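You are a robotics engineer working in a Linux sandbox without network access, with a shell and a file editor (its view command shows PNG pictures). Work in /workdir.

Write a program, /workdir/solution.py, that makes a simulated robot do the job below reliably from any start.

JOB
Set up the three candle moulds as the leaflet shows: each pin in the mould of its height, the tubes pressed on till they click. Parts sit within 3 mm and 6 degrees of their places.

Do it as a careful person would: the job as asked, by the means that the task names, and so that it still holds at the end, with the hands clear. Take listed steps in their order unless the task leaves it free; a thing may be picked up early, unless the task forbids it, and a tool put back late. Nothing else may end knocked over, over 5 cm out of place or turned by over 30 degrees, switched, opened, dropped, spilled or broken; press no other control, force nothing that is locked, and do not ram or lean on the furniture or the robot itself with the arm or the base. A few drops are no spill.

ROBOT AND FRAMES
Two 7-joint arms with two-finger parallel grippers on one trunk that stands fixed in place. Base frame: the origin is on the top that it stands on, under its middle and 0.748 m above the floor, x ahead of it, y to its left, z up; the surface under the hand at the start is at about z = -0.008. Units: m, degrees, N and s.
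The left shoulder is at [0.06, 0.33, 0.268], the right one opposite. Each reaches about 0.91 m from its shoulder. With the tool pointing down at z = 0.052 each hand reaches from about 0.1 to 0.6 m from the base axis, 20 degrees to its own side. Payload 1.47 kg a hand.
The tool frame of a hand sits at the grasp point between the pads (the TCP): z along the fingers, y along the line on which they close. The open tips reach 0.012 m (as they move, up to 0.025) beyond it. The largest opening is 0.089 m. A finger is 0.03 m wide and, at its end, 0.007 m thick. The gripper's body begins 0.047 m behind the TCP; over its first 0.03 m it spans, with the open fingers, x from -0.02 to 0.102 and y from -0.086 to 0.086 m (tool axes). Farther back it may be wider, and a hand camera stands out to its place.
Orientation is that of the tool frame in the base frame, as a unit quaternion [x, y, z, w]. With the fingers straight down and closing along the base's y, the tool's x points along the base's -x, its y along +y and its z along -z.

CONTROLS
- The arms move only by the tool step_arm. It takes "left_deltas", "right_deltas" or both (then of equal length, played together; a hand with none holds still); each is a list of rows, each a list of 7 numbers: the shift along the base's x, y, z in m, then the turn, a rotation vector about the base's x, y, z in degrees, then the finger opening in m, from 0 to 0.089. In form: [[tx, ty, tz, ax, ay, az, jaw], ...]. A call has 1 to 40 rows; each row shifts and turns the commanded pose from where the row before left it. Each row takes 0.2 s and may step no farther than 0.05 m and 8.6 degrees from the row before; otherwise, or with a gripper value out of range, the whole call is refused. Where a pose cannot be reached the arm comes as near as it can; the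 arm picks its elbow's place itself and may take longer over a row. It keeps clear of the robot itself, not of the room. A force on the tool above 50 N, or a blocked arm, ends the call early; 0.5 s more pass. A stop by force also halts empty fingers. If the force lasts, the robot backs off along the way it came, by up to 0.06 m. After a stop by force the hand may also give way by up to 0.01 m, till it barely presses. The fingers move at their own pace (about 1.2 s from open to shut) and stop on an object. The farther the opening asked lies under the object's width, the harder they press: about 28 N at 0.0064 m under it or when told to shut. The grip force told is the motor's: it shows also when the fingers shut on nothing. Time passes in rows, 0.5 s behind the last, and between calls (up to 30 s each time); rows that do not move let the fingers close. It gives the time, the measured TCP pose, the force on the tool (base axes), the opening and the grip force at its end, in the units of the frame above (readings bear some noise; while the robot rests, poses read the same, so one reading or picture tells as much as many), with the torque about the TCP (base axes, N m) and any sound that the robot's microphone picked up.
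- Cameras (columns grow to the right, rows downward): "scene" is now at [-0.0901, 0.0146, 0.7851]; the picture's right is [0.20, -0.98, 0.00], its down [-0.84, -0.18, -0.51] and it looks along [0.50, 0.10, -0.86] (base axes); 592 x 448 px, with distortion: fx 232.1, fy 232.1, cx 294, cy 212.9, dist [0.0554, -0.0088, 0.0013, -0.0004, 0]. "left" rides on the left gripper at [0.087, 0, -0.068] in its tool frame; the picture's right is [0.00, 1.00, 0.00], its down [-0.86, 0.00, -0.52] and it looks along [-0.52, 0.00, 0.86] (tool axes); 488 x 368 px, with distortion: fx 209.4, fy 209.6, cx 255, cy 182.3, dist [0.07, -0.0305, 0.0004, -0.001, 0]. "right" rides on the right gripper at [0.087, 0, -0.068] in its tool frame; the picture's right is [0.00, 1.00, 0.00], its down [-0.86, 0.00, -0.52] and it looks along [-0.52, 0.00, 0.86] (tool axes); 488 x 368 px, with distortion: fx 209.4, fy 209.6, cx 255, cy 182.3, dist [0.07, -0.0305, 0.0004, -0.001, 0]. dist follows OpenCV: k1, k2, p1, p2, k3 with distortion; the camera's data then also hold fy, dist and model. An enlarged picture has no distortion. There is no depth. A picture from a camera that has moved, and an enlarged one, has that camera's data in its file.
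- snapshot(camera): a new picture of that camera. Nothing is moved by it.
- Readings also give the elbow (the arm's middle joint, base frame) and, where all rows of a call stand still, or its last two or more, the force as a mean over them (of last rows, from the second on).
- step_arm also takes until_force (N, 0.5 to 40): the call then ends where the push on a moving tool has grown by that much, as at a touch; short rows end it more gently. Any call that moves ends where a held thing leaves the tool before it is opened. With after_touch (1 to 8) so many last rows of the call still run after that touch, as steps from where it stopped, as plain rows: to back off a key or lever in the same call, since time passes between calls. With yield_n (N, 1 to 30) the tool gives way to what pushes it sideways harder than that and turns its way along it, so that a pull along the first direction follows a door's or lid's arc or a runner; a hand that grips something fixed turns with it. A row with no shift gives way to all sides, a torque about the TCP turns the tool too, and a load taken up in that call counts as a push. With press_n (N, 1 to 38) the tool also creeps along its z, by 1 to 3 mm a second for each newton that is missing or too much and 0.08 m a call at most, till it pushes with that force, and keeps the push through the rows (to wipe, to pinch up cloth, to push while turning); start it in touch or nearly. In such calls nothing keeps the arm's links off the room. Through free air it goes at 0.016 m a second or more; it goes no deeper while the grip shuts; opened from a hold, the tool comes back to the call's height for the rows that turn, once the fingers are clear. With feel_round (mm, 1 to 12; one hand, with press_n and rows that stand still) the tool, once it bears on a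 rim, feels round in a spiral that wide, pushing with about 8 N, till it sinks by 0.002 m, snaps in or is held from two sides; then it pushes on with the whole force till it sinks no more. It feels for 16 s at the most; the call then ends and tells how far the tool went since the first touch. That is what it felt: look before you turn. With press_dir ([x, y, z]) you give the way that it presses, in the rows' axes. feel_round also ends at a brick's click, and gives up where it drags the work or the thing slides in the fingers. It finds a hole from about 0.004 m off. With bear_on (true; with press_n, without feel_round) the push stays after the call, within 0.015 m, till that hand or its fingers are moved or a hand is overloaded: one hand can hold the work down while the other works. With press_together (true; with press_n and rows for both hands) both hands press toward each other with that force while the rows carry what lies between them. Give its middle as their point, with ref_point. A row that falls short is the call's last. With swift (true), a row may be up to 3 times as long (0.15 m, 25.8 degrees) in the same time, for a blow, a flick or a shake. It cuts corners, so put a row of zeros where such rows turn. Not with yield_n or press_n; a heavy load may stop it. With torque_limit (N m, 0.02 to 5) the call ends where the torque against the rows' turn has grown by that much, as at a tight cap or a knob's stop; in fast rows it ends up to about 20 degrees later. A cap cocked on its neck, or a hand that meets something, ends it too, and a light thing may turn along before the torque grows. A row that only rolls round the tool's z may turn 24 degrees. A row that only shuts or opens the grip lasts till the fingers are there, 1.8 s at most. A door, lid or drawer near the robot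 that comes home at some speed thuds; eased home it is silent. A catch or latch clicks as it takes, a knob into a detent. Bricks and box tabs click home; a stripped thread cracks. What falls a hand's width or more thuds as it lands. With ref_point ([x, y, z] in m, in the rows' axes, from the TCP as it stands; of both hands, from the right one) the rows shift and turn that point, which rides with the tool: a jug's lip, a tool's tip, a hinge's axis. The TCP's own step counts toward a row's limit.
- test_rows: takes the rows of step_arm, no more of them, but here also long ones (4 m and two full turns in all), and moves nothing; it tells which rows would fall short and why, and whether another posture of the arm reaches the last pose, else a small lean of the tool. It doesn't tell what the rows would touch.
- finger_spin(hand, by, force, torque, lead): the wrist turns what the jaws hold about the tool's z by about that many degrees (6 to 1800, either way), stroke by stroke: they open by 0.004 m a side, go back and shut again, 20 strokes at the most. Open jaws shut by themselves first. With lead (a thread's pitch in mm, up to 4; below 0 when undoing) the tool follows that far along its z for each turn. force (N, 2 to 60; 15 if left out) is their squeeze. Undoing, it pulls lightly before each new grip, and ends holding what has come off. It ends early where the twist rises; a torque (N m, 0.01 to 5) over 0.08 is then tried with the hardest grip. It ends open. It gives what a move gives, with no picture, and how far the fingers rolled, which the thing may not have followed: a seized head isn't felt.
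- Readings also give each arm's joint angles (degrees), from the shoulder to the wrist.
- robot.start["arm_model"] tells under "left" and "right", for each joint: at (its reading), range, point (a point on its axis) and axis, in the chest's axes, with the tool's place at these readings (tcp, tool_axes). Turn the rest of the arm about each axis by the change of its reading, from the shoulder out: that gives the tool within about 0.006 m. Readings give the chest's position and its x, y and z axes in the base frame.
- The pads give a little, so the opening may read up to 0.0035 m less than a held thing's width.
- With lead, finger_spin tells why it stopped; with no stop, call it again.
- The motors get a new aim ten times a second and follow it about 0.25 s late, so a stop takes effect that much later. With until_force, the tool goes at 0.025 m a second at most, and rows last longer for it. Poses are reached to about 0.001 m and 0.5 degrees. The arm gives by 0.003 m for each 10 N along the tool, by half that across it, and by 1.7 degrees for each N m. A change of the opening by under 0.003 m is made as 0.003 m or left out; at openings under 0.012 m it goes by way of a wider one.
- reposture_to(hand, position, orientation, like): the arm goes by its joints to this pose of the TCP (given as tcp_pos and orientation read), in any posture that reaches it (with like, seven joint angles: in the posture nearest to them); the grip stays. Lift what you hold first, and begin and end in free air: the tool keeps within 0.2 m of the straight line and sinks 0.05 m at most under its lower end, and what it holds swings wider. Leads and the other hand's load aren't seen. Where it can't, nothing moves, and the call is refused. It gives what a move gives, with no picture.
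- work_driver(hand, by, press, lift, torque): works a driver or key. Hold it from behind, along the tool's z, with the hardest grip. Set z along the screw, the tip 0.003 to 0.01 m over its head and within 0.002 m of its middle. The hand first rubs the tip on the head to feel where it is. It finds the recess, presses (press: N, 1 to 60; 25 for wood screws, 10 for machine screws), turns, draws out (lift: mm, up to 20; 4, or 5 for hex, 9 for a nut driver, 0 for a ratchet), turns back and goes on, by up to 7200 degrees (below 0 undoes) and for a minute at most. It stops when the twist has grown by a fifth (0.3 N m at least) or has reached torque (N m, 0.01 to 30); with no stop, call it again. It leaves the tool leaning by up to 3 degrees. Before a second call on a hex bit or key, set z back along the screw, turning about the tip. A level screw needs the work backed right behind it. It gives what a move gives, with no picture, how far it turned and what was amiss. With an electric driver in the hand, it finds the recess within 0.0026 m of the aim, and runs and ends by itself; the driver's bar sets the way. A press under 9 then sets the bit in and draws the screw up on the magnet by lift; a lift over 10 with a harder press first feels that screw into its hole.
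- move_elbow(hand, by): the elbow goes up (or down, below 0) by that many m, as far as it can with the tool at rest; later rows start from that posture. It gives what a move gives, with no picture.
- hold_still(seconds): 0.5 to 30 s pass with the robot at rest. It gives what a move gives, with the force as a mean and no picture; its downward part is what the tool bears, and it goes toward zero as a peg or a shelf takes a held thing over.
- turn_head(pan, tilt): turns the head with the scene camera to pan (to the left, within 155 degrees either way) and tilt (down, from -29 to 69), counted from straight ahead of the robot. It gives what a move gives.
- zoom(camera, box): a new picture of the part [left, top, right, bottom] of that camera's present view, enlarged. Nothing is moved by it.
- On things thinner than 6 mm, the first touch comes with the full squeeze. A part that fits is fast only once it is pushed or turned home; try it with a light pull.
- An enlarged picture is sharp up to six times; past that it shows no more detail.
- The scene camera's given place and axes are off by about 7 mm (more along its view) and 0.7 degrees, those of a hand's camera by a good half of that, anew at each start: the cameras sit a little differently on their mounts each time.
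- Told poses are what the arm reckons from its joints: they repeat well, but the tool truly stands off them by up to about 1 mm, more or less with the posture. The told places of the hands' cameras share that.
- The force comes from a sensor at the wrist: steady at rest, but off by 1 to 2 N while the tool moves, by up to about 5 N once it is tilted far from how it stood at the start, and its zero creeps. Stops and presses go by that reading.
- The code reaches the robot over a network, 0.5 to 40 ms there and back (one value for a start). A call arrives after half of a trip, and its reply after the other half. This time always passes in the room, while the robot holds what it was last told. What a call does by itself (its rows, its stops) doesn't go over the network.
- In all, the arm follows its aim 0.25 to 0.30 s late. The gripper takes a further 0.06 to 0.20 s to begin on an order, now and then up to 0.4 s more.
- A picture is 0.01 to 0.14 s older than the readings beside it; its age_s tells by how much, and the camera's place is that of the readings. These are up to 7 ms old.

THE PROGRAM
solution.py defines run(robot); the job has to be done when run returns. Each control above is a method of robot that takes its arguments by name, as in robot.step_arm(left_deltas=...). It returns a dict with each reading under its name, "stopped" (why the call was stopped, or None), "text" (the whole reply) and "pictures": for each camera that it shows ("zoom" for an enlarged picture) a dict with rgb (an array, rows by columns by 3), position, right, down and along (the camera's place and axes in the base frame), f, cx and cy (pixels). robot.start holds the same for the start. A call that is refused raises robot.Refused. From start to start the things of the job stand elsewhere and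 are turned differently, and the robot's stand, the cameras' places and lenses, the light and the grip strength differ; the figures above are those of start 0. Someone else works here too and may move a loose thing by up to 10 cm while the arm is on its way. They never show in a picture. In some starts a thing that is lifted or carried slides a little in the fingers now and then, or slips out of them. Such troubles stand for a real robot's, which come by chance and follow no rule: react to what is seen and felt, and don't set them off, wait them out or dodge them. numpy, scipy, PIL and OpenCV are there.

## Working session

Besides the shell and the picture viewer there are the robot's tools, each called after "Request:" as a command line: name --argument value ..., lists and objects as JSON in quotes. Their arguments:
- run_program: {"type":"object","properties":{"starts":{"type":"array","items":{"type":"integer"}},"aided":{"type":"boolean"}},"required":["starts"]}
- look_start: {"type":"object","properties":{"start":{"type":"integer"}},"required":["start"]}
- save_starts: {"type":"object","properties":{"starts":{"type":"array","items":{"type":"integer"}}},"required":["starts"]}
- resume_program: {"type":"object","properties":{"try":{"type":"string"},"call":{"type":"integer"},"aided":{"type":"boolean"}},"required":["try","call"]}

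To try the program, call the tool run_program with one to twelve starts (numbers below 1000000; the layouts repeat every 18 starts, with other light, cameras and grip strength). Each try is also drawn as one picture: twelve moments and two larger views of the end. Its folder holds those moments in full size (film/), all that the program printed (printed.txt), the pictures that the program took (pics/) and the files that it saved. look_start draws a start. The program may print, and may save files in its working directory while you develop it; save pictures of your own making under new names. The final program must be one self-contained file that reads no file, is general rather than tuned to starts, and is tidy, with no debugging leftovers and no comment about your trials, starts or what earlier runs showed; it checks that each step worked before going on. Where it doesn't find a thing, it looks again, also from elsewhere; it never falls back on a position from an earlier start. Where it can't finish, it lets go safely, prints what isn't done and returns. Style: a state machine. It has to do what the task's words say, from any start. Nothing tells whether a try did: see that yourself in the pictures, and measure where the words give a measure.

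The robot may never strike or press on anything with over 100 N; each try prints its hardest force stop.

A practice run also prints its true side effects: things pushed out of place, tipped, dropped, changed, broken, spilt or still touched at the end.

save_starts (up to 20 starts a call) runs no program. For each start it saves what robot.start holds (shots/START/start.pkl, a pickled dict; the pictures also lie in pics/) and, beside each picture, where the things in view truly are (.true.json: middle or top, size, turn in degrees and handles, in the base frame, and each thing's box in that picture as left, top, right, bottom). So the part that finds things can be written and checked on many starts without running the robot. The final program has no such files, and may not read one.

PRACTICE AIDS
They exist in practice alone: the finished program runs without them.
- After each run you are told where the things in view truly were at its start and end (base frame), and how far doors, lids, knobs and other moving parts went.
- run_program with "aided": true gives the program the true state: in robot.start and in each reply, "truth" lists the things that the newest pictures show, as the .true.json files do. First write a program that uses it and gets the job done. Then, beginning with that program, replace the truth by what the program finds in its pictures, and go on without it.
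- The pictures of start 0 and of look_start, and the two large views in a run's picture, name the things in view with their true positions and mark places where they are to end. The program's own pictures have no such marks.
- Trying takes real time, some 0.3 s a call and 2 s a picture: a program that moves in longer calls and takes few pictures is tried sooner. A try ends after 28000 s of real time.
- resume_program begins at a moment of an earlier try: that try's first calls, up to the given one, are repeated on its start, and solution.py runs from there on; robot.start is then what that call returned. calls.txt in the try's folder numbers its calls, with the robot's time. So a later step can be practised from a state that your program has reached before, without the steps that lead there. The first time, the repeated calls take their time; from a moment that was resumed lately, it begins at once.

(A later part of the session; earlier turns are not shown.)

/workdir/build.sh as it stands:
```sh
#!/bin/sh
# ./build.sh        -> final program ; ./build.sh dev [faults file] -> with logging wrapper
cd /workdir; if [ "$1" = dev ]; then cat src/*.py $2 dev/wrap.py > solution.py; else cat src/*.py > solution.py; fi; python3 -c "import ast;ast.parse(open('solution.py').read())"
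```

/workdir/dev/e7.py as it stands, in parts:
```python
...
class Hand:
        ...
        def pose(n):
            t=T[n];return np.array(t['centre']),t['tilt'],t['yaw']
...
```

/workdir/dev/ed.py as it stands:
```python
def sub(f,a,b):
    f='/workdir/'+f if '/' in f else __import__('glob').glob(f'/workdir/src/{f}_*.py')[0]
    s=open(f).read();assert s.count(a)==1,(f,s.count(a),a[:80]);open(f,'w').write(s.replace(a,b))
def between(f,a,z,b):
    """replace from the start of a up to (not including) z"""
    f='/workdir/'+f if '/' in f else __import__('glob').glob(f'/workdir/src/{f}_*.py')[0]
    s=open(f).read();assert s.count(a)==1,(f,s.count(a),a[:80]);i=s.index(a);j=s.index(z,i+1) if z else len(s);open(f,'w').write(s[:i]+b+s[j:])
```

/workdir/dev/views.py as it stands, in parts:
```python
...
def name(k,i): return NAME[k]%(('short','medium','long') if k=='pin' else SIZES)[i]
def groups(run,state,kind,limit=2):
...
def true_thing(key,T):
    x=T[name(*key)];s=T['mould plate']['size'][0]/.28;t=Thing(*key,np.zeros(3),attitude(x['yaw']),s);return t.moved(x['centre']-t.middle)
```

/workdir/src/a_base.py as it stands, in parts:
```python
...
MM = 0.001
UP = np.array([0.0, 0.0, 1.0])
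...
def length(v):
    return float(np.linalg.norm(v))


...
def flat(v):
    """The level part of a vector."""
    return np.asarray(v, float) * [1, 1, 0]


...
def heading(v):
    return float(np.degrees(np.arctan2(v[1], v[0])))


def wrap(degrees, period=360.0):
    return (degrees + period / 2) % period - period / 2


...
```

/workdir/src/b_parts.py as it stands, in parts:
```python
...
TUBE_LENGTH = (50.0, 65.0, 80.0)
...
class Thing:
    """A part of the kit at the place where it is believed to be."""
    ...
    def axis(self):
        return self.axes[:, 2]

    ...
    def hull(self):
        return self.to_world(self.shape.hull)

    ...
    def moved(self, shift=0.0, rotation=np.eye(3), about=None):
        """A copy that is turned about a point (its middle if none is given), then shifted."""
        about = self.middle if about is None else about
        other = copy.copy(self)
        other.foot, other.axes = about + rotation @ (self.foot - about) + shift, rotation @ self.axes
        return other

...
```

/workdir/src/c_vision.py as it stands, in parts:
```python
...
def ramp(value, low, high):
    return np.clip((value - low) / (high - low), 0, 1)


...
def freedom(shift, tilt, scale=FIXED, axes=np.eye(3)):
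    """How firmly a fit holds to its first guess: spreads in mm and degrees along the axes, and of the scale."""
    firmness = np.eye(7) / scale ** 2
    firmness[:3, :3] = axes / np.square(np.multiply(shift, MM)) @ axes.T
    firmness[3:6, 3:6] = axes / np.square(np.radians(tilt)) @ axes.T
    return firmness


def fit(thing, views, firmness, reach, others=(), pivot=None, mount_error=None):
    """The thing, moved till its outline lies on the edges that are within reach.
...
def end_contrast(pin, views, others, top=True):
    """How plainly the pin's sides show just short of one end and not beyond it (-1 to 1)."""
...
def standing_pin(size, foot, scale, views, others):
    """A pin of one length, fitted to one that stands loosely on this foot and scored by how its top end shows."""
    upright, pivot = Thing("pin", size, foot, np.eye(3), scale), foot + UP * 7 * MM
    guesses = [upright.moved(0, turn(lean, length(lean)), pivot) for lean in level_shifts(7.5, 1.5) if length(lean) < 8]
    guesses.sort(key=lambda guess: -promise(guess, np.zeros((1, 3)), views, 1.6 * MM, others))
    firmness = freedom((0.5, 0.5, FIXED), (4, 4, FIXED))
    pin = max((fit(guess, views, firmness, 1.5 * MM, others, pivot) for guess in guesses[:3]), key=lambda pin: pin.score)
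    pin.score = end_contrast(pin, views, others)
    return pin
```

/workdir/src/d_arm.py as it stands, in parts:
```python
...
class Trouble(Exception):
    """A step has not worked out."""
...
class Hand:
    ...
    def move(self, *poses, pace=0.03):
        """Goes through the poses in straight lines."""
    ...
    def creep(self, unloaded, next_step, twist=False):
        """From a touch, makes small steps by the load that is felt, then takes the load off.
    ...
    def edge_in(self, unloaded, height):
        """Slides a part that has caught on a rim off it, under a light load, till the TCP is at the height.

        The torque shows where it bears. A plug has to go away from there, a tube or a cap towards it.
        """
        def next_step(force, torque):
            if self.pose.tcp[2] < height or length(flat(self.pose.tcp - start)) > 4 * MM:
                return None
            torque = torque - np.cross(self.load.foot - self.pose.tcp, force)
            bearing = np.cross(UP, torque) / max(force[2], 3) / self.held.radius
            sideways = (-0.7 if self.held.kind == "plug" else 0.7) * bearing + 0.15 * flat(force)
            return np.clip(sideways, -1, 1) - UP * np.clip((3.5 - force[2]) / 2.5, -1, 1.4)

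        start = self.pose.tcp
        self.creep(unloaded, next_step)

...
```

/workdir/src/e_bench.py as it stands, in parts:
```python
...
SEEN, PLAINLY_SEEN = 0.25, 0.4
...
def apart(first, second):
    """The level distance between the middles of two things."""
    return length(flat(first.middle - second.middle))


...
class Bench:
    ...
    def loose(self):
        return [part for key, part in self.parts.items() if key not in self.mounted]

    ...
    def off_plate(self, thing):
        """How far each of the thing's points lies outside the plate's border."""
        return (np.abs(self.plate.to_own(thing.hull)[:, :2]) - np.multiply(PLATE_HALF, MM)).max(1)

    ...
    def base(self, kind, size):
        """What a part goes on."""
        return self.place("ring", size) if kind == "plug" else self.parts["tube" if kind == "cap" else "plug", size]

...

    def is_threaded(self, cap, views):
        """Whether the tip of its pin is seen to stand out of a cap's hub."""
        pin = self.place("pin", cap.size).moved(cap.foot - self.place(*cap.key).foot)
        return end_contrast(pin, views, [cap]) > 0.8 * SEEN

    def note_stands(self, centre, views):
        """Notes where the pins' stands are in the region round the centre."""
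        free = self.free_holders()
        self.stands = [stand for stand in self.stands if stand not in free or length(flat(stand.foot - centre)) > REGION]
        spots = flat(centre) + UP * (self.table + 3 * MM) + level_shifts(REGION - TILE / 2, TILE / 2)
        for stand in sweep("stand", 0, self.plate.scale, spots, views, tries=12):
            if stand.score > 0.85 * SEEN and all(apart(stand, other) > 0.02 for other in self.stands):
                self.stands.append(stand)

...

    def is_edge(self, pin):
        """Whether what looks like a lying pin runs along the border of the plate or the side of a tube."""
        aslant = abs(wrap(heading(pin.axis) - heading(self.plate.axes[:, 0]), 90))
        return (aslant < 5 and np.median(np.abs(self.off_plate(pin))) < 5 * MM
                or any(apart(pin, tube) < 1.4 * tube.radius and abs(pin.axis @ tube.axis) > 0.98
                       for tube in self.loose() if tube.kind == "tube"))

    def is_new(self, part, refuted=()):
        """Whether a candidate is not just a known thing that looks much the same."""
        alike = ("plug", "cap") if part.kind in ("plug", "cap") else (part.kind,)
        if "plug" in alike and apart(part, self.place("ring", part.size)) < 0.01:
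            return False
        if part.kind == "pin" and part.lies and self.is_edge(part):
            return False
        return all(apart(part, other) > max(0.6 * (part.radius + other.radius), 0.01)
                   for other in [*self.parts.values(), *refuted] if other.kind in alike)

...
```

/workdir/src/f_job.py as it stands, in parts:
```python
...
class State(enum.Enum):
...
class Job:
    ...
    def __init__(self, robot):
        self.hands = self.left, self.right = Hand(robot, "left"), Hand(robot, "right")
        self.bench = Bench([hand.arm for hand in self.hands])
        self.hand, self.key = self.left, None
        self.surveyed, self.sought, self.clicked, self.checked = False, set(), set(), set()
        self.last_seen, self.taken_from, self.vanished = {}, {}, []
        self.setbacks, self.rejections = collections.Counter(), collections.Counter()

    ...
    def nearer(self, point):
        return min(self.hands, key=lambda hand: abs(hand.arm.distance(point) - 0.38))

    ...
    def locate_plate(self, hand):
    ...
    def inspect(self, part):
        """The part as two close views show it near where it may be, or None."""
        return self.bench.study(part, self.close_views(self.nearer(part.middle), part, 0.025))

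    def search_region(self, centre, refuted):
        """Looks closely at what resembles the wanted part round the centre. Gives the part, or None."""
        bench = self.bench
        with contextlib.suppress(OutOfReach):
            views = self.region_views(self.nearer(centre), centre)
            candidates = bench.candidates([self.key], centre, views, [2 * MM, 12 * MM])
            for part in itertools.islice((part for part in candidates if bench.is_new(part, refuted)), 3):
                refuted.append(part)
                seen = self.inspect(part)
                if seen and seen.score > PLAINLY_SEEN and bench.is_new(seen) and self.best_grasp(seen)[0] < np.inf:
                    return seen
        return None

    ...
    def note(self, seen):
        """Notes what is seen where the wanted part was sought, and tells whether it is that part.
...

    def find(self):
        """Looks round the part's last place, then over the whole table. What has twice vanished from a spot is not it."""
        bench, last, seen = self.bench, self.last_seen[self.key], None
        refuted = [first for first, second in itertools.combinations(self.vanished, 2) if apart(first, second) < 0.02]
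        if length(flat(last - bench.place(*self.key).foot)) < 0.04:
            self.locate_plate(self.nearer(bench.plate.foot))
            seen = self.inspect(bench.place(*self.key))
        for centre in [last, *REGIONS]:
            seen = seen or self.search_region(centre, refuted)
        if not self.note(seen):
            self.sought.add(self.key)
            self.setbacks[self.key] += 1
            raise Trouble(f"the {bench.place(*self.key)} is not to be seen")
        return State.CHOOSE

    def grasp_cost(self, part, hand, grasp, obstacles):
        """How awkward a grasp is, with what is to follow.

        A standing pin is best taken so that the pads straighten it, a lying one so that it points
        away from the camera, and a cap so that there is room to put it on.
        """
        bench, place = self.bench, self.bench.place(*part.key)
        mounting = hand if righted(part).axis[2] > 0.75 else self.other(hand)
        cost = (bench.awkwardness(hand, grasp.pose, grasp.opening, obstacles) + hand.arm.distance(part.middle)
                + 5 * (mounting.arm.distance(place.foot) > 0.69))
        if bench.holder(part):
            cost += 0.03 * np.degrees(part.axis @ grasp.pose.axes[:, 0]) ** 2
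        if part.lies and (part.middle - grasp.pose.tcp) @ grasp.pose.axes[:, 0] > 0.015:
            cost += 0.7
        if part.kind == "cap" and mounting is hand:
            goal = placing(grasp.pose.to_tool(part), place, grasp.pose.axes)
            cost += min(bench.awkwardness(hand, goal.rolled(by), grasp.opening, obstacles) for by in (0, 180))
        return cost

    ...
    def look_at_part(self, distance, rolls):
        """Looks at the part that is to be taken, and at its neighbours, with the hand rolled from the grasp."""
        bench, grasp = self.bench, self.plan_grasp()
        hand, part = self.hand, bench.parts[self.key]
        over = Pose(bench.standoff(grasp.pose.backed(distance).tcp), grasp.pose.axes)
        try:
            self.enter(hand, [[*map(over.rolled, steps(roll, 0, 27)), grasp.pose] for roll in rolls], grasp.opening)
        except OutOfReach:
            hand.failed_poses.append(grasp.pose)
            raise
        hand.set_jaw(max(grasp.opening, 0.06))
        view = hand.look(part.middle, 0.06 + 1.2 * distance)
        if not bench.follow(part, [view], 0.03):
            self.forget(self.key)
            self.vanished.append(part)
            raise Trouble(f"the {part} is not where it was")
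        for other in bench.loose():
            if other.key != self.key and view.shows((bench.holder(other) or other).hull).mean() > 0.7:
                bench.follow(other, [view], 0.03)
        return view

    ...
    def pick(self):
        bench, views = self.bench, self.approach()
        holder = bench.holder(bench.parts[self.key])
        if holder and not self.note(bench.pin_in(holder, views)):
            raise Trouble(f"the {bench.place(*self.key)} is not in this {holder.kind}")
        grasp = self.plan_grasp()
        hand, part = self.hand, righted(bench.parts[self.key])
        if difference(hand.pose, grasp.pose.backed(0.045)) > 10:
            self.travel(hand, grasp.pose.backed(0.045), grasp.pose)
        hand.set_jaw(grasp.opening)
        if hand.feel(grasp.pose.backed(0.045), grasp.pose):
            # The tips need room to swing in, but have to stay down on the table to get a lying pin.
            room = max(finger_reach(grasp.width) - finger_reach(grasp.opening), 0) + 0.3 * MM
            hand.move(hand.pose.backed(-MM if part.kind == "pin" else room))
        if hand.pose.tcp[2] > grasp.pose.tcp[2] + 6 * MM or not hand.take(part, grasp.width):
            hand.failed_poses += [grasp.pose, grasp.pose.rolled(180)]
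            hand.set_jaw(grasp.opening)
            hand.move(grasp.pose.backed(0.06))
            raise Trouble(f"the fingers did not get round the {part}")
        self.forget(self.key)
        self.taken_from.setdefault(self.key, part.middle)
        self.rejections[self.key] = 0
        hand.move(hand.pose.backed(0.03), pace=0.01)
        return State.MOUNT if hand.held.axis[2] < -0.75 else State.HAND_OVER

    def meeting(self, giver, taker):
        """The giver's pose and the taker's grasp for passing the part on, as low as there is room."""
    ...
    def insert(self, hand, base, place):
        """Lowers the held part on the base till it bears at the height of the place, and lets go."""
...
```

```bash
cd /workdir && awk '/t 1565.9 cpu/{f=1} /t 1642.1 cpu/{f=0} f' runs/040_start122/log.txt | grep -vE "repo|step" | sed 's/  */ /g; s/\[ /[/g' | cut -c1-130; awk '/t 1693.3 cpu/{f=1} /t 1714.6 cpu/{f=0} f' runs/040_start122/log.txt | grep -vE "repo|step" | sed 's/  */ /g; s/\[ /[/g' | cut -c1-130
```

```text
== FIND ('pin', 1) t 1565.9 cpu 566
 #591 zoom l 
 #593 zoom l 
 #595 zoom l 
 pin small pin [216.9 404.8 27.1] tilt 8.8 sc 0.19 err [120.9 306.8 25.1] ttilt 106
 cand medium pin [219.3 107.7 4.7] tilt 90.8 sc 0.55 err [0.3 -0.3 1.7] ttilt 90 new
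 cand medium pin [99.3 85.1 -3.2] tilt 90.2 sc 0.48 err [-119.7 -22.9 -6.2] ttilt 90 
 cand medium pin [374.1 59.2 -2.9] tilt 93.2 sc 0.42 err [155.1 -48.8 -5.9] ttilt 90 
 cand medium pin [179.7 -99. -0.6] tilt 94.1 sc 0.39 err [-39.3 -207. -3.6] ttilt 90 new
 cand medium pin [450. 255.1 6. ] tilt 87.9 sc 0.35 err [231. 147.1 3. ] ttilt 90 new
 #598 zoom l 
 #600 zoom l 
 study medium pin [180.4 -93. -0.4] tilt 92.8 sc 0.29
 #604 zoom l 
 #608 zoom l 
 study medium pin [469.6 263.9 29.7] tilt 71.2 sc 0.53
== PICK ('pin', 1) t 1623.0 cpu 603
 grasp cost 436.59 spare 9
 #613 zoom l 
 sight medium pin [474.7 269.8 30.3] tilt 71.3 sc 0.26 moved [5.1 6. 0.6]
 grasp cost 298.71 spare 9
 #617 zoom l 
 sight medium pin NOT SEEN moved 
PRINT Setback in PICK: the medium pin is not where it was.
== LET_GO ('pin', 1) t 1640.2 cpu 604
== PICK ('pin', 0) t 1693.3 cpu 635
 grasp cost 5.58 spare 18
 #637 zoom l 
 sight small pin [98.5 97. 3. ] tilt 107.6 sc 0.51 err [2.5 -1. 1. ] ttilt 106 moved [2.2 -0.5 0.6]
 grasp cost 5.73 spare 18
 #639 zoom l 
 sight small pin NOT SEEN moved 
PRINT Setback in PICK: the small pin is not where it was.
== LET_GO ('pin', 0) t 1712.5 cpu 636
```

```bash
cd /workdir && cat > /tmp/e.py <<'E'
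import sys;sys.path.insert(0,'dev')
from ed import *
sub('c','''    pin.score = end_contrast(pin, views, others)
    return pin''','''    pin.score = end_contrast(pin, views, others) * ramp(pin.score, 0.15, 0.3)
    return pin''')
between('f','''    def find(self):''','''    def grasp_cost''','''    def find(self):
        """Looks round the part's last place, then over the whole table. What has twice vanished from a spot is not it."""
        bench, last = self.bench, self.last_seen[self.key]
        pairs = itertools.combinations(self.vanished[self.key], 2)
        refuted = [first for first, second in pairs if apart(first, second) < 0.02]
        searches = [functools.partial(self.search_region, centre, refuted) for centre in (last, *REGIONS)]
        if length(flat(last - bench.place(*self.key).foot)) < 0.04:
            searches.insert(0, self.search_place)
        for look in searches:
            self.note(look())
            if self.key in bench.parts:
                return State.CHOOSE
        self.sought.add(self.key)
        self.setbacks[self.key] += 1
        raise Trouble(f"the {bench.place(*self.key)} is not to be seen")

''')
sub('f','''    def search_region(self, centre, refuted):''','''    def search_place(self):
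        """Looks closely at the place where the wanted part belongs. Gives the part that is there, or None."""
        self.locate_plate(self.nearer(self.bench.plate.foot))
        return self.inspect(self.bench.place(*self.key))

    def search_region(self, centre, refuted):''')
sub('f','self.vanished.append(part)','self.vanished[self.key].append(part)')
sub('f','self.vanished = {}, {}, []','self.vanished = {}, {}, collections.defaultdict(list)')
sub('d','''        The torque shows where it bears. A plug has to go away from there, a tube or a cap towards it.
''','''        The torque shows where it bears. A plug has to go away from there, a tube or a cap towards it.
        A cap is also turned to and fro, as it may bind on its tube.
''')
sub('d','''        start = self.pose.tcp
        self.creep(unloaded, next_step)''','''        start = self.pose.tcp
        self.creep(unloaded, next_step, twist=self.held.kind == "cap")''')
between('e','''    def is_threaded(''','''    def note_stands''','''    def is_threaded(self, cap, views):
        """Whether a cap is on its mould, with the tip of the pin seen to stand out of its hub."""
        place = self.place(*cap.key)
        pin = self.place("pin", cap.size).moved(flat(cap.foot - place.foot))
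        return apart(cap, place) < 6 * MM and cap.axis[2] > 0.9 and end_contrast(pin, views, [cap]) > 0.8 * SEEN

''')
between('e','''    def is_edge(''','''    def is_new''','''    def is_edge(self, pin):
        """Whether what looks like a lying pin is in mid-air, or runs along the plate's border or the side of a tube."""
        aslant, outside = abs(wrap(heading(pin.axis) - heading(self.plate.axes[:, 0]), 90)), self.off_plate(pin)
        return (outside.min() > 0 and pin.hull[:, 2].min() > self.table + 0.022
                or aslant < 5 and np.median(np.abs(outside)) < 5 * MM
                or any(apart(pin, tube) < 1.4 * tube.radius and abs(pin.axis @ tube.axis) > 0.98
                       for tube in self.loose() if tube.kind == "tube"))

''')
sub('f','''        self.rejections[self.key] = 0
        hand.move(''','''        self.rejections[self.key] = 0
        if part.kind == "cap" and bench.is_threaded(part, views):  # A snug cap would lift its mould.
            self.insert(hand, bench.base(*self.key), bench.place(*self.key))
            return State.VERIFY
        hand.move(''')
E
python /tmp/e.py && python dev/lint.py; cat > /tmp/q.py <<'E'
import sys;sys.path.insert(0,'dev')
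from views import *
import glob
out=[]
for run in [d.split('/')[-1] for d in sorted(glob.glob('runs/03[689]*'))]:
    for key,views,T,calls in groups(run,'VERIFY','cap',2):
        if name(*key) not in T or len(views)<2 or T[name(*key)]['tilt']>10: continue
        t=true_thing(key,T);cap=fit(t,views,freedom((3,3,1),(2,2,9)),2*MM)
        def c(foot):
            p=Thing('pin',key[1],foot-UP*(TUBE_LENGTH[key[1]]-8)*MM*t.scale,np.eye(3),t.scale);return round(float(end_contrast(p,views,[cap])),2)
        out.append((c(cap.foot),c(flat(cap.foot)+UP*t.foot),run[-3:],calls[0]))
print(len(out),sorted(out)[:12],np.median([o[0] for o in out]))
E
timeout 560 python /tmp/q.py
```

```text
attrs never read set()
unknown attrs set()
long lines [] total 1919
139 [(0.21, 0.21, '123', 774), (0.27, 0.26, '123', 780), (0.3, 0.25, '122', 680), (0.3, 0.28, '124', 965), (0.3, 0.32, '109', 395), (0.31, 0.23, '108', 438), (0.32, 0.33, '125', 627), (0.36, 0.3, '124', 1002), (0.36, 0.36, '115', 395), (0.39, 0.36, '123', 717), (0.39, 0.38, 't84', 427), (0.4, 0.33, '102', 461)] 0.53
```

```bash
cd /workdir && python - <<'E'
import sys;sys.path.insert(0,'dev')
from ed import *
sub('e','end_contrast(pin, views, [cap]) > 0.8 * SEEN','end_contrast(pin, views, [cap]) > SEEN / 2')
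E
./build.sh dev
```

```text
(no output)
```

Request:
run_program --starts '[101,102,130,131,132,133,134,135]' --aided true

```text
start 101: the program ran to its end; ended at 1046 s after 536 calls; force stops 0; side effects: none; picture: runs/044_start101/film.png
truly, at the start (base frame, m): mould plate middle [0.254, 0.184, 0.006], turned -19.0 degrees; small mould plug middle [0.375, 0.44, 0.013], turned -97.0 degrees; small centring cap middle [0.28, -0.238, 0.009], turned -91.0 degrees; medium mould plug middle [0.366, 0.36, 0.013], turned -97.0 degrees; medium wick pin middle [0.277, 0.524, 0.044], turned -97.0 degrees; medium centring cap middle [0.282, -0.162, 0.009], turned -91.0 degrees; large mould plug middle [0.385, 0.519, 0.013], turned -97.0 degrees; long wick pin middle [0.266, 0.452, 0.051], turned -97.0 degrees; large centring cap middle [0.284, -0.086, 0.009], turned -91.0 degrees; small mould tube middle [0.446, -0.32, 0.015], turned -67.0 degrees; medium mould tube middle [0.388, -0.088, 0.035], turned -91.0 degrees; large mould tube middle [0.386, -0.165, 0.043], turned -91.0 degrees; leaflet middle [0.594, 0.194, 0.131], turned -86.0 degrees; yellow t-shirt middle [0.58, -0.26, 0.032], its own corners (two of the hem, then the upper outer ends) [[0.483, -0.29, 0.001], [0.575, -0.295, -0.001], [0.647, -0.334, 0.002], [0.548, -0.164, -0.001]], the middle of its top edge [0.676, -0.222, 0.009], 23% lying open; tube tray middle [0.334, -0.163, 0.004], turned -91.0 degrees; plug tray middle [0.329, 0.445, 0.008], turned -97.0 degrees
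truly, at the end (base frame, m): mould plate middle [0.254, 0.184, 0.006], turned -19.0 degrees; small mould plug middle [0.165, 0.216, 0.019], turned 145.0 degrees; small centring cap middle [0.165, 0.215, 0.066], turned 161.0 degrees; medium mould plug middle [0.254, 0.185, 0.019], turned -121.0 degrees; medium centring cap middle [0.254, 0.185, 0.081], turned -19.0 degrees; large mould plug middle [0.343, 0.154, 0.019], turned -135.0 degrees; long wick pin middle [0.343, 0.154, 0.065], turned -126.0 degrees; large centring cap middle [0.343, 0.154, 0.096], turned -19.0 degrees; small mould tube middle [0.165, 0.216, 0.041], turned -142.0 degrees; medium mould tube middle [0.254, 0.185, 0.049], turned -63.0 degrees; large mould tube middle [0.343, 0.154, 0.056], turned -92.0 degrees; plug tray middle [0.329, 0.445, 0.008], turned -97.0 degrees; creased cotton square middle [0.473, 0.907, 0.138], its own corners [[0.298, 1.06, 0.14], [0.287, 0.794, 0.138], [0.631, 0.769, 0.141], [0.642, 1.035, 0.139]], 100% lying open; iron middle [0.12, 0.917, 0.209], turned -91.0 degrees
[174] Setback in MOUNT: the small pin slipped out of the left hand.
[219] Setback in MOUNT: the small pin slipped out of the right hand.
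[266] Setback in PICK: the large pin slipped out of the left hand.
[535] All three moulds are set up.

start 102: the program ran to its end; ended at 926 s after 470 calls; force stops 0; side effects: none; picture: runs/044_start102/film.png
truly, at the start (base frame, m): mould plate middle [0.232, 0.196, 0.004], turned 177.0 degrees; small mould plug middle [0.354, 0.409, 0.01], turned -90.0 degrees; short wick pin middle [0.251, 0.342, 0.032], turned -90.0 degrees; small centring cap middle [0.361, -0.234, 0.007], turned -3.0 degrees; medium mould plug middle [0.354, 0.333, 0.01], turned -90.0 degrees; medium centring cap middle [0.272, -0.229, 0.007], turned -3.0 degrees; large mould plug middle [0.354, 0.485, 0.01], turned -90.0 degrees; large centring cap middle [0.183, -0.225, 0.007], turned -3.0 degrees; small mould tube middle [0.365, -0.145, 0.024], turned -3.0 degrees; medium mould tube middle [0.188, -0.136, 0.032], turned -3.0 degrees; large mould tube middle [0.314, -0.353, 0.018], turned -160.0 degrees; yellow t-shirt middle [0.518, -0.296, 0.03], its own corners (two of the hem, then the upper outer ends) [[0.42, -0.323, -0.001], [0.511, -0.331, -0.003], [0.582, -0.372, 0.0], [0.489, -0.199, -0.003]], the middle of its top edge [0.615, -0.262, 0.006], 23% lying open; leaflet middle [0.542, 0.099, 0.128], turned -93.0 degrees; tube tray middle [0.274, -0.185, 0.001], turned -3.0 degrees
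truly, at the end (base frame, m): mould plate middle [0.232, 0.196, 0.004], turned 177.0 degrees; small mould plug middle [0.322, 0.192, 0.016], turned -91.0 degrees; short wick pin middle [0.322, 0.192, 0.045], turned -91.0 degrees; small centring cap middle [0.322, 0.192, 0.06], turned 177.0 degrees; medium mould plug middle [0.232, 0.197, 0.016], turned -80.0 degrees; medium centring cap middle [0.232, 0.196, 0.075], turned -4.0 degrees; large mould plug middle [0.142, 0.2, 0.016], turned 74.0 degrees; long wick pin middle [0.142, 0.2, 0.059], turned -136.0 degrees; large centring cap middle [0.142, 0.2, 0.089], turned 178.0 degrees; small mould tube middle [0.322, 0.192, 0.037], turned -64.0 degrees; medium mould tube middle [0.232, 0.197, 0.044], turned -3.0 degrees; large mould tube middle [0.142, 0.2, 0.051], turned -145.0 degrees; plug tray middle [0.31, 0.409, 0.006], turned -90.0 degrees; creased cotton square middle [0.448, 0.874, 0.136], its own corners [[0.279, 1.032, 0.138], [0.259, 0.767, 0.136], [0.602, 0.73, 0.139], [0.622, 0.996, 0.137]], 100% lying open; ironing board middle [0.445, 0.875, -0.306], turned -3.0 degrees; yellow t-shirt middle [0.518, -0.296, 0.03], its own corners (two of the hem, then the upper outer ends) [[0.42, -0.323, -0.001], [0.511, -0.331, -0.003], [0.582, -0.372, 0.0], [0.489, -0.199, -0.003]], the middle of its top edge [0.615, -0.262, 0.006], 23% lying open
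[469] All three moulds are set up.

start 130: the program ran to its end; ended at 851 s after 465 calls; force stops 0; side effects: none; picture: runs/044_start130/film.png
truly, at the start (base frame, m): mould plate middle [0.312, 0.196, 0.0], turned -143.0 degrees; small mould plug middle [0.375, 0.442, 0.006], turned -91.0 degrees; small centring cap middle [0.271, -0.246, 0.002], turned -91.0 degrees; medium mould plug middle [0.374, 0.369, 0.006], turned -91.0 degrees; medium centring cap middle [0.273, -0.161, 0.002], turned -91.0 degrees; large mould plug middle [0.377, 0.515, 0.006], turned -91.0 degrees; large centring cap middle [0.275, -0.076, 0.002], turned -91.0 degrees; small mould tube middle [0.341, -0.222, 0.012], turned 86.0 degrees; medium mould tube middle [0.368, -0.078, 0.026], turned -91.0 degrees; large mould tube middle [0.367, -0.151, 0.017], turned 18.0 degrees; leaflet middle [0.585, 0.088, 0.125], turned -87.0 degrees; yellow t-shirt middle [0.566, -0.258, 0.026], its own corners (two of the hem, then the upper outer ends) [[0.469, -0.288, -0.005], [0.561, -0.293, -0.006], [0.633, -0.331, -0.004], [0.534, -0.162, -0.007]], the middle of its top edge [0.662, -0.22, 0.003], 23% lying open; tube tray middle [0.32, -0.162, -0.003], turned -91.0 degrees
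truly, at the end (base frame, m): mould plate middle [0.312, 0.196, 0.0], turned -143.0 degrees; small mould plug middle [0.381, 0.248, 0.011], turned -111.0 degrees; small centring cap middle [0.381, 0.248, 0.054], turned 38.0 degrees; medium mould plug middle [0.313, 0.196, 0.011], turned -105.0 degrees; medium centring cap middle [0.313, 0.196, 0.068], turned -144.0 degrees; large mould plug middle [0.244, 0.144, 0.011], turned -1.0 degrees; long wick pin middle [0.244, 0.144, 0.053], turned -92.0 degrees; large centring cap middle [0.243, 0.144, 0.082], turned -144.0 degrees; small mould tube middle [0.381, 0.248, 0.032], turned -97.0 degrees; medium mould tube middle [0.313, 0.196, 0.039], turned -92.0 degrees; large mould tube middle [0.244, 0.144, 0.046], turned 108.0 degrees; plug tray middle [0.333, 0.443, 0.001], turned -91.0 degrees; creased cotton square middle [0.457, 0.909, 0.133], its own corners [[0.282, 1.062, 0.134], [0.271, 0.796, 0.132], [0.615, 0.771, 0.135], [0.626, 1.037, 0.133]], 100% lying open
[464] All three moulds are set up.

start 131: the program ran to its end; ended at 952 s after 497 calls; force stops 0; side effects: none; picture: runs/044_start131/film.png
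truly, at the start (base frame, m): mould plate middle [0.342, 0.082, 0.001], turned 129.0 degrees; small mould plug middle [0.421, 0.379, 0.008], turned -91.0 degrees; small centring cap middle [0.33, -0.304, 0.005], turned -79.0 degrees; medium mould plug middle [0.42, 0.295, 0.008], turned -91.0 degrees; medium centring cap middle [0.316, -0.228, 0.005], turned -79.0 degrees; large mould plug middle [0.422, 0.463, 0.008], turned -91.0 degrees; large centring cap middle [0.301, -0.152, 0.005], turned -79.0 degrees; small mould tube middle [0.487, -0.381, 0.011], turned -23.0 degrees; medium mould tube middle [0.392, -0.135, 0.032], turned -79.0 degrees; large mould tube middle [0.387, -0.204, 0.022], turned -6.0 degrees; leaflet middle [0.626, 0.084, 0.125], turned -87.0 degrees; tube tray middle [0.361, -0.22, -0.001], turned -79.0 degrees; yellow t-shirt middle [0.607, -0.316, 0.027], its own corners (two of the hem, then the upper outer ends) [[0.51, -0.346, -0.004], [0.601, -0.351, -0.006], [0.674, -0.39, -0.003], [0.575, -0.22, -0.006]], the middle of its top edge [0.702, -0.278, 0.003], 23% lying open
truly, at the end (base frame, m): mould plate middle [0.342, 0.082, 0.001], turned 129.0 degrees; small mould plug middle [0.404, 0.005, 0.015], turned -110.0 degrees; small centring cap middle [0.404, 0.006, 0.064], turned -50.0 degrees; medium mould plug middle [0.342, 0.082, 0.015], turned -92.0 degrees; medium centring cap middle [0.342, 0.083, 0.08], turned -51.0 degrees; large mould plug middle [0.28, 0.158, 0.015], turned -120.0 degrees; long wick pin middle [0.28, 0.159, 0.063], turned -90.0 degrees; large centring cap middle [0.28, 0.159, 0.096], turned -51.0 degrees; small mould tube middle [0.404, 0.005, 0.038], turned 62.0 degrees; medium mould tube middle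 [0.342, 0.082, 0.046], turned -65.0 degrees; large mould tube middle [0.28, 0.158, 0.054], turned -78.0 degrees; iron heat dial middle [0.145, 0.847, 0.205], turned to 0.0 degrees (shut 0.0, open 270.0); creased cotton square middle [0.499, 0.851, 0.133], its own corners [[0.324, 1.004, 0.135], [0.313, 0.738, 0.133], [0.657, 0.713, 0.136], [0.668, 0.979, 0.134]], 100% lying open; plug tray middle [0.373, 0.379, 0.004], turned -91.0 degrees; iron middle [0.146, 0.861, 0.202], turned -91.0 degrees; ironing board middle [0.495, 0.853, -0.309], turned -1.0 degrees
truly, parts that move: iron heat dial turns from 0 (shut) to 270 (open) degrees: 0 at the start, 0 to 0 on the way, 0 at the end
[496] All three moulds are set up.

start 132: the program ran to its end; ended at 839 s after 450 calls; force stops 0; side effects: none; picture: runs/044_start132/film.png
truly, at the start (base frame, m): mould plate middle [0.286, 0.05, 0.001], turned -5.0 degrees; small mould plug middle [0.366, 0.388, 0.007], turned -95.0 degrees; small centring cap middle [0.301, -0.305, 0.004], turned -90.0 degrees; medium mould plug middle [0.36, 0.309, 0.007], turned -95.0 degrees; medium centring cap middle [0.302, -0.217, 0.004], turned -90.0 degrees; large mould plug middle [0.373, 0.467, 0.007], turned -95.0 degrees; large centring cap middle [0.302, -0.129, 0.004], turned -90.0 degrees; small mould tube middle [0.356, -0.306, 0.014], turned -147.0 degrees; medium mould tube middle [0.391, -0.129, 0.03], turned -90.0 degrees; large mould tube middle [0.414, -0.212, 0.02], turned 89.0 degrees; leaflet middle [0.575, 0.076, 0.125], turned -93.0 degrees; yellow t-shirt middle [0.595, -0.308, 0.026], its own corners (two of the hem, then the upper outer ends) [[0.498, -0.34, -0.004], [0.59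, -0.344, -0.006], [0.663, -0.381, -0.004], [0.561, -0.213, -0.007]], the middle of its top edge [0.689, -0.269, 0.003], 23% lying open; tube tray middle [0.346, -0.217, -0.002], turned -90.0 degrees
truly, at the end (base frame, m): mould plate middle [0.286, 0.049, 0.001], turned -5.0 degrees; small mould plug middle [0.193, 0.058, 0.013], turned -168.0 degrees; small centring cap middle [0.194, 0.058, 0.06], turned -5.0 degrees; medium mould plug middle [0.286, 0.05, 0.013], turned -81.0 degrees; medium centring cap middle [0.285, 0.05, 0.075], turned 176.0 degrees; large mould plug middle [0.379, 0.04, 0.013], turned -44.0 degrees; long wick pin middle [0.379, 0.04, 0.059], turned -95.0 degrees; large centring cap middle [0.379, 0.04, 0.09], turned -6.0 degrees; small mould tube middle [0.193, 0.058, 0.035], turned -151.0 degrees; medium mould tube middle [0.286, 0.05, 0.043], turned -95.0 degrees; large mould tube middle [0.379, 0.04, 0.05], turned -81.0 degrees; creased cotton square middle [0.462, 0.856, 0.133], its own corners [[0.284, 1.005, 0.134], [0.278, 0.739, 0.133], [0.623, 0.721, 0.136], [0.628, 0.988, 0.133]], 100% lying open; plug tray middle [0.321, 0.392, 0.003], turned -95.0 degrees; iron heat dial middle [0.109, 0.843, 0.216], turned to 0.0 degrees (shut 0.0, open 270.0); iron middle [0.109, 0.858, 0.212], turned -90.0 degrees; ironing board middle [0.458, 0.858, -0.309], turned 0.0 degrees
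truly, parts that move: iron heat dial turns from 0 (shut) to 270 (open) degrees: 0 at the start, 0 to 0 on the way, 0 at the end
[449] All three moulds are set up.

start 133: the program ran to its end; ended at 1389 s after 660 calls; force stops 0; side effects: none; picture: runs/044_start133/film.png
truly, at the start (base frame, m): mould plate middle [0.244, 0.061, -0.001], turned 5.0 degrees; small mould plug middle [0.415, 0.316, 0.006], turned -90.0 degrees; short wick pin middle [0.313, 0.249, 0.028], turned -90.0 degrees; small centring cap middle [0.279, -0.346, 0.002], turned -93.0 degrees; medium mould plug middle [0.415, 0.239, 0.006], turned -90.0 degrees; medium centring cap middle [0.284, -0.267, 0.002], turned -93.0 degrees; large mould plug middle [0.416, 0.392, 0.006], turned -90.0 degrees; long wick pin middle [0.31, 0.315, 0.043], turned -90.0 degrees; large centring cap middle [0.288, -0.188, 0.002], turned -93.0 degrees; small mould tube middle [0.393, -0.363, 0.012], turned -115.0 degrees; medium mould tube middle [0.381, -0.194, 0.027], turned -93.0 degrees; large mould tube middle [0.39, -0.29, 0.018], turned 91.0 degrees; yellow t-shirt middle [0.568, -0.387, 0.025], its own corners (two of the hem, then the upper outer ends) [[0.469, -0.41, -0.005], [0.56, -0.421, -0.007], [0.63, -0.465, -0.005], [0.543, -0.289, -0.008]], the middle of its top edge [0.666, -0.355, 0.002], 23% lying open; tube tray middle [0.33, -0.27, -0.003], turned -93.0 degrees; leaflet middle [0.621, 0.085, 0.124], turned -99.0 degrees
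truly, at the end (base frame, m): mould plate middle [0.244, 0.061, -0.001], turned 5.0 degrees; small mould plug middle [0.154, 0.053, 0.012], turned 53.0 degrees; short wick pin middle [0.154, 0.053, 0.041], turned -61.0 degrees; small centring cap middle [0.154, 0.053, 0.056], turned 5.0 degrees; medium mould plug middle [0.244, 0.061, 0.012], turned -73.0 degrees; medium centring cap middle [0.244, 0.061, 0.071], turned 5.0 degrees; large mould plug middle [0.334, 0.068, 0.012], turned -30.0 degrees; long wick pin middle [0.334, 0.068, 0.055], turned -90.0 degrees; large centring cap middle [0.334, 0.068, 0.086], turned 4.0 degrees; small mould tube middle [0.154, 0.053, 0.033], turned -64.0 degrees; medium mould tube middle [0.244, 0.061, 0.04], turned -108.0 degrees; large mould tube middle [0.334, 0.068, 0.047], turned -138.0 degrees; creased cotton square middle [0.537, 0.785, 0.132], its own corners [[0.373, 0.949, 0.133], [0.344, 0.685, 0.132], [0.686, 0.637, 0.135], [0.714, 0.901, 0.132]], 100% lying open; ironing board middle [0.534, 0.787, -0.31], turned -5.0 degrees; yellow t-shirt middle [0.568, -0.387, 0.025], its own corners (two of the hem, then the upper outer ends) [[0.469, -0.41, -0.005], [0.56, -0.421, -0.007], [0.63, -0.465, -0.005], [0.543, -0.289, -0.008]], the middle of its top edge [0.666, -0.355, 0.002], 23% lying open; plug tray middle [0.371, 0.316, 0.001], turned -90.0 degrees
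[285] Setback in PICK: the small pin is not in this stand.
[344] Setback in PICK: the small pin is not where it was.
[659] All three moulds are set up.

start 134: the program ran to its end; ended at 950 s after 503 calls; force stops 0; side effects: none; picture: runs/044_start134/film.png
truly, at the start (base frame, m): mould plate middle [0.219, 0.102, -0.001], turned 163.0 degrees; small mould plug middle [0.36, 0.375, 0.005], turned -95.0 degrees; small centring cap middle [0.29, -0.275, 0.002], turned -80.0 degrees; medium mould plug middle [0.353, 0.298, 0.005], turned -95.0 degrees; medium centring cap middle [0.275, -0.194, 0.002], turned -80.0 degrees; large mould plug middle [0.367, 0.452, 0.005], turned -95.0 degrees; large centring cap middle [0.26, -0.113, 0.002], turned -80.0 degrees; small mould tube middle [0.353, -0.256, 0.012], turned 77.0 degrees; medium mould tube middle [0.353, -0.096, 0.027], turned -80.0 degrees; large mould tube middle [0.406, -0.334, 0.014], turned -52.0 degrees; leaflet middle [0.6, 0.134, 0.123], turned -92.0 degrees; yellow t-shirt middle [0.573, -0.284, 0.025], its own corners (two of the hem, then the upper outer ends) [[0.476, -0.314, -0.006], [0.567, -0.319, -0.008], [0.64, -0.358, -0.005], [0.541, -0.188, -0.008]], the middle of its top edge [0.668, -0.246, 0.001], 23% lying open; tube tray middle [0.321, -0.186, -0.003], turned -80.0 degrees
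truly, at the end (base frame, m): mould plate middle [0.219, 0.102, -0.001], turned 163.0 degrees; small mould plug middle [0.306, 0.074, 0.011], turned -137.0 degrees; small centring cap middle [0.307, 0.075, 0.056], turned -16.0 degrees; medium mould plug middle [0.219, 0.102, 0.011], turned -90.0 degrees; medium centring cap middle [0.22, 0.102, 0.071], turned -17.0 degrees; large mould plug middle [0.132, 0.129, 0.011], turned -61.0 degrees; long wick pin middle [0.133, 0.129, 0.055], turned -92.0 degrees; large centring cap middle [0.132, 0.128, 0.086], turned -18.0 degrees; small mould tube middle [0.306, 0.074, 0.032], turned -107.0 degrees; medium mould tube middle [0.219, 0.102, 0.04], turned -104.0 degrees; large mould tube middle [0.132, 0.129, 0.047], turned -107.0 degrees; plug tray middle [0.316, 0.379, 0.001], turned -95.0 degrees; creased cotton square middle [0.465, 0.883, 0.131], its own corners [[0.29, 1.036, 0.133], [0.279, 0.77, 0.131], [0.623, 0.745, 0.134], [0.634, 1.011, 0.132]], 100% lying open; iron middle [0.112, 0.892, 0.209], turned -91.0 degrees; ironing board middle [0.461, 0.884, -0.311], turned -1.0 degrees
[502] All three moulds are set up.

start 135: the program ran to its end; ended at 844 s after 464 calls; force stops 0; side effects: none; picture: runs/044_start135/film.png
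truly, at the start (base frame, m): mould plate middle [0.272, 0.046, 0.003], turned -9.0 degrees; small mould plug middle [0.388, 0.369, 0.009], turned -103.0 degrees; small centring cap middle [0.274, -0.283, 0.006], turned -91.0 degrees; medium mould plug middle [0.37, 0.294, 0.009], turned -103.0 degrees; medium wick pin middle [0.302, 0.46, 0.039], turned -103.0 degrees; medium centring cap middle [0.276, -0.199, 0.006], turned -91.0 degrees; large mould plug middle [0.405, 0.444, 0.009], turned -103.0 degrees; long wick pin middle [0.284, 0.392, 0.047], turned -103.0 degrees; large centring cap middle [0.278, -0.114, 0.006], turned -91.0 degrees; small mould tube middle [0.466, -0.298, 0.012], turned 58.0 degrees; medium mould tube middle [0.367, -0.116, 0.031], turned -91.0 degrees; large mould tube middle [0.358, -0.221, 0.022], turned 0.0 degrees; tube tray middle [0.321, -0.2, 0.001], turned -91.0 degrees; leaflet middle [0.608, 0.206, 0.128], turned -95.0 degrees; yellow t-shirt middle [0.578, -0.3, 0.029], its own corners (two of the hem, then the upper outer ends) [[0.48, -0.329, -0.002], [0.572, -0.335, -0.004], [0.644, -0.374, -0.001], [0.546, -0.204, -0.004]], the middle of its top edge [0.673, -0.263, 0.006], 23% lying open
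truly, at the end (base frame, m): mould plate middle [0.272, 0.046, 0.003], turned -9.0 degrees; small mould plug middle [0.182, 0.06, 0.015], turned -108.0 degrees; small centring cap middle [0.183, 0.06, 0.06], turned -9.0 degrees; medium mould plug middle [0.272, 0.047, 0.015], turned -114.0 degrees; medium centring cap middle [0.272, 0.047, 0.075], turned -12.0 degrees; large mould plug middle [0.363, 0.032, 0.015], turned -106.0 degrees; long wick pin middle [0.363, 0.032, 0.059], turned -105.0 degrees; large centring cap middle [0.363, 0.032, 0.09], turned -9.0 degrees; small mould tube middle [0.182, 0.06, 0.037], turned -150.0 degrees; medium mould tube middle [0.272, 0.047, 0.044], turned -97.0 degrees; large mould tube middle [0.363, 0.032, 0.052], turned -136.0 degrees; plug tray middle [0.344, 0.38, 0.005], turned -103.0 degrees; creased cotton square middle [0.476, 0.868, 0.135], its own corners [[0.303, 1.022, 0.137], [0.29, 0.756, 0.135], [0.634, 0.728, 0.138], [0.646, 0.995, 0.136]], 100% lying open; iron middle [0.123, 0.879, 0.21], turned -92.0 degrees; ironing board middle [0.473, 0.869, -0.306], turned -2.0 degrees
[463] All three moulds are set up.
```

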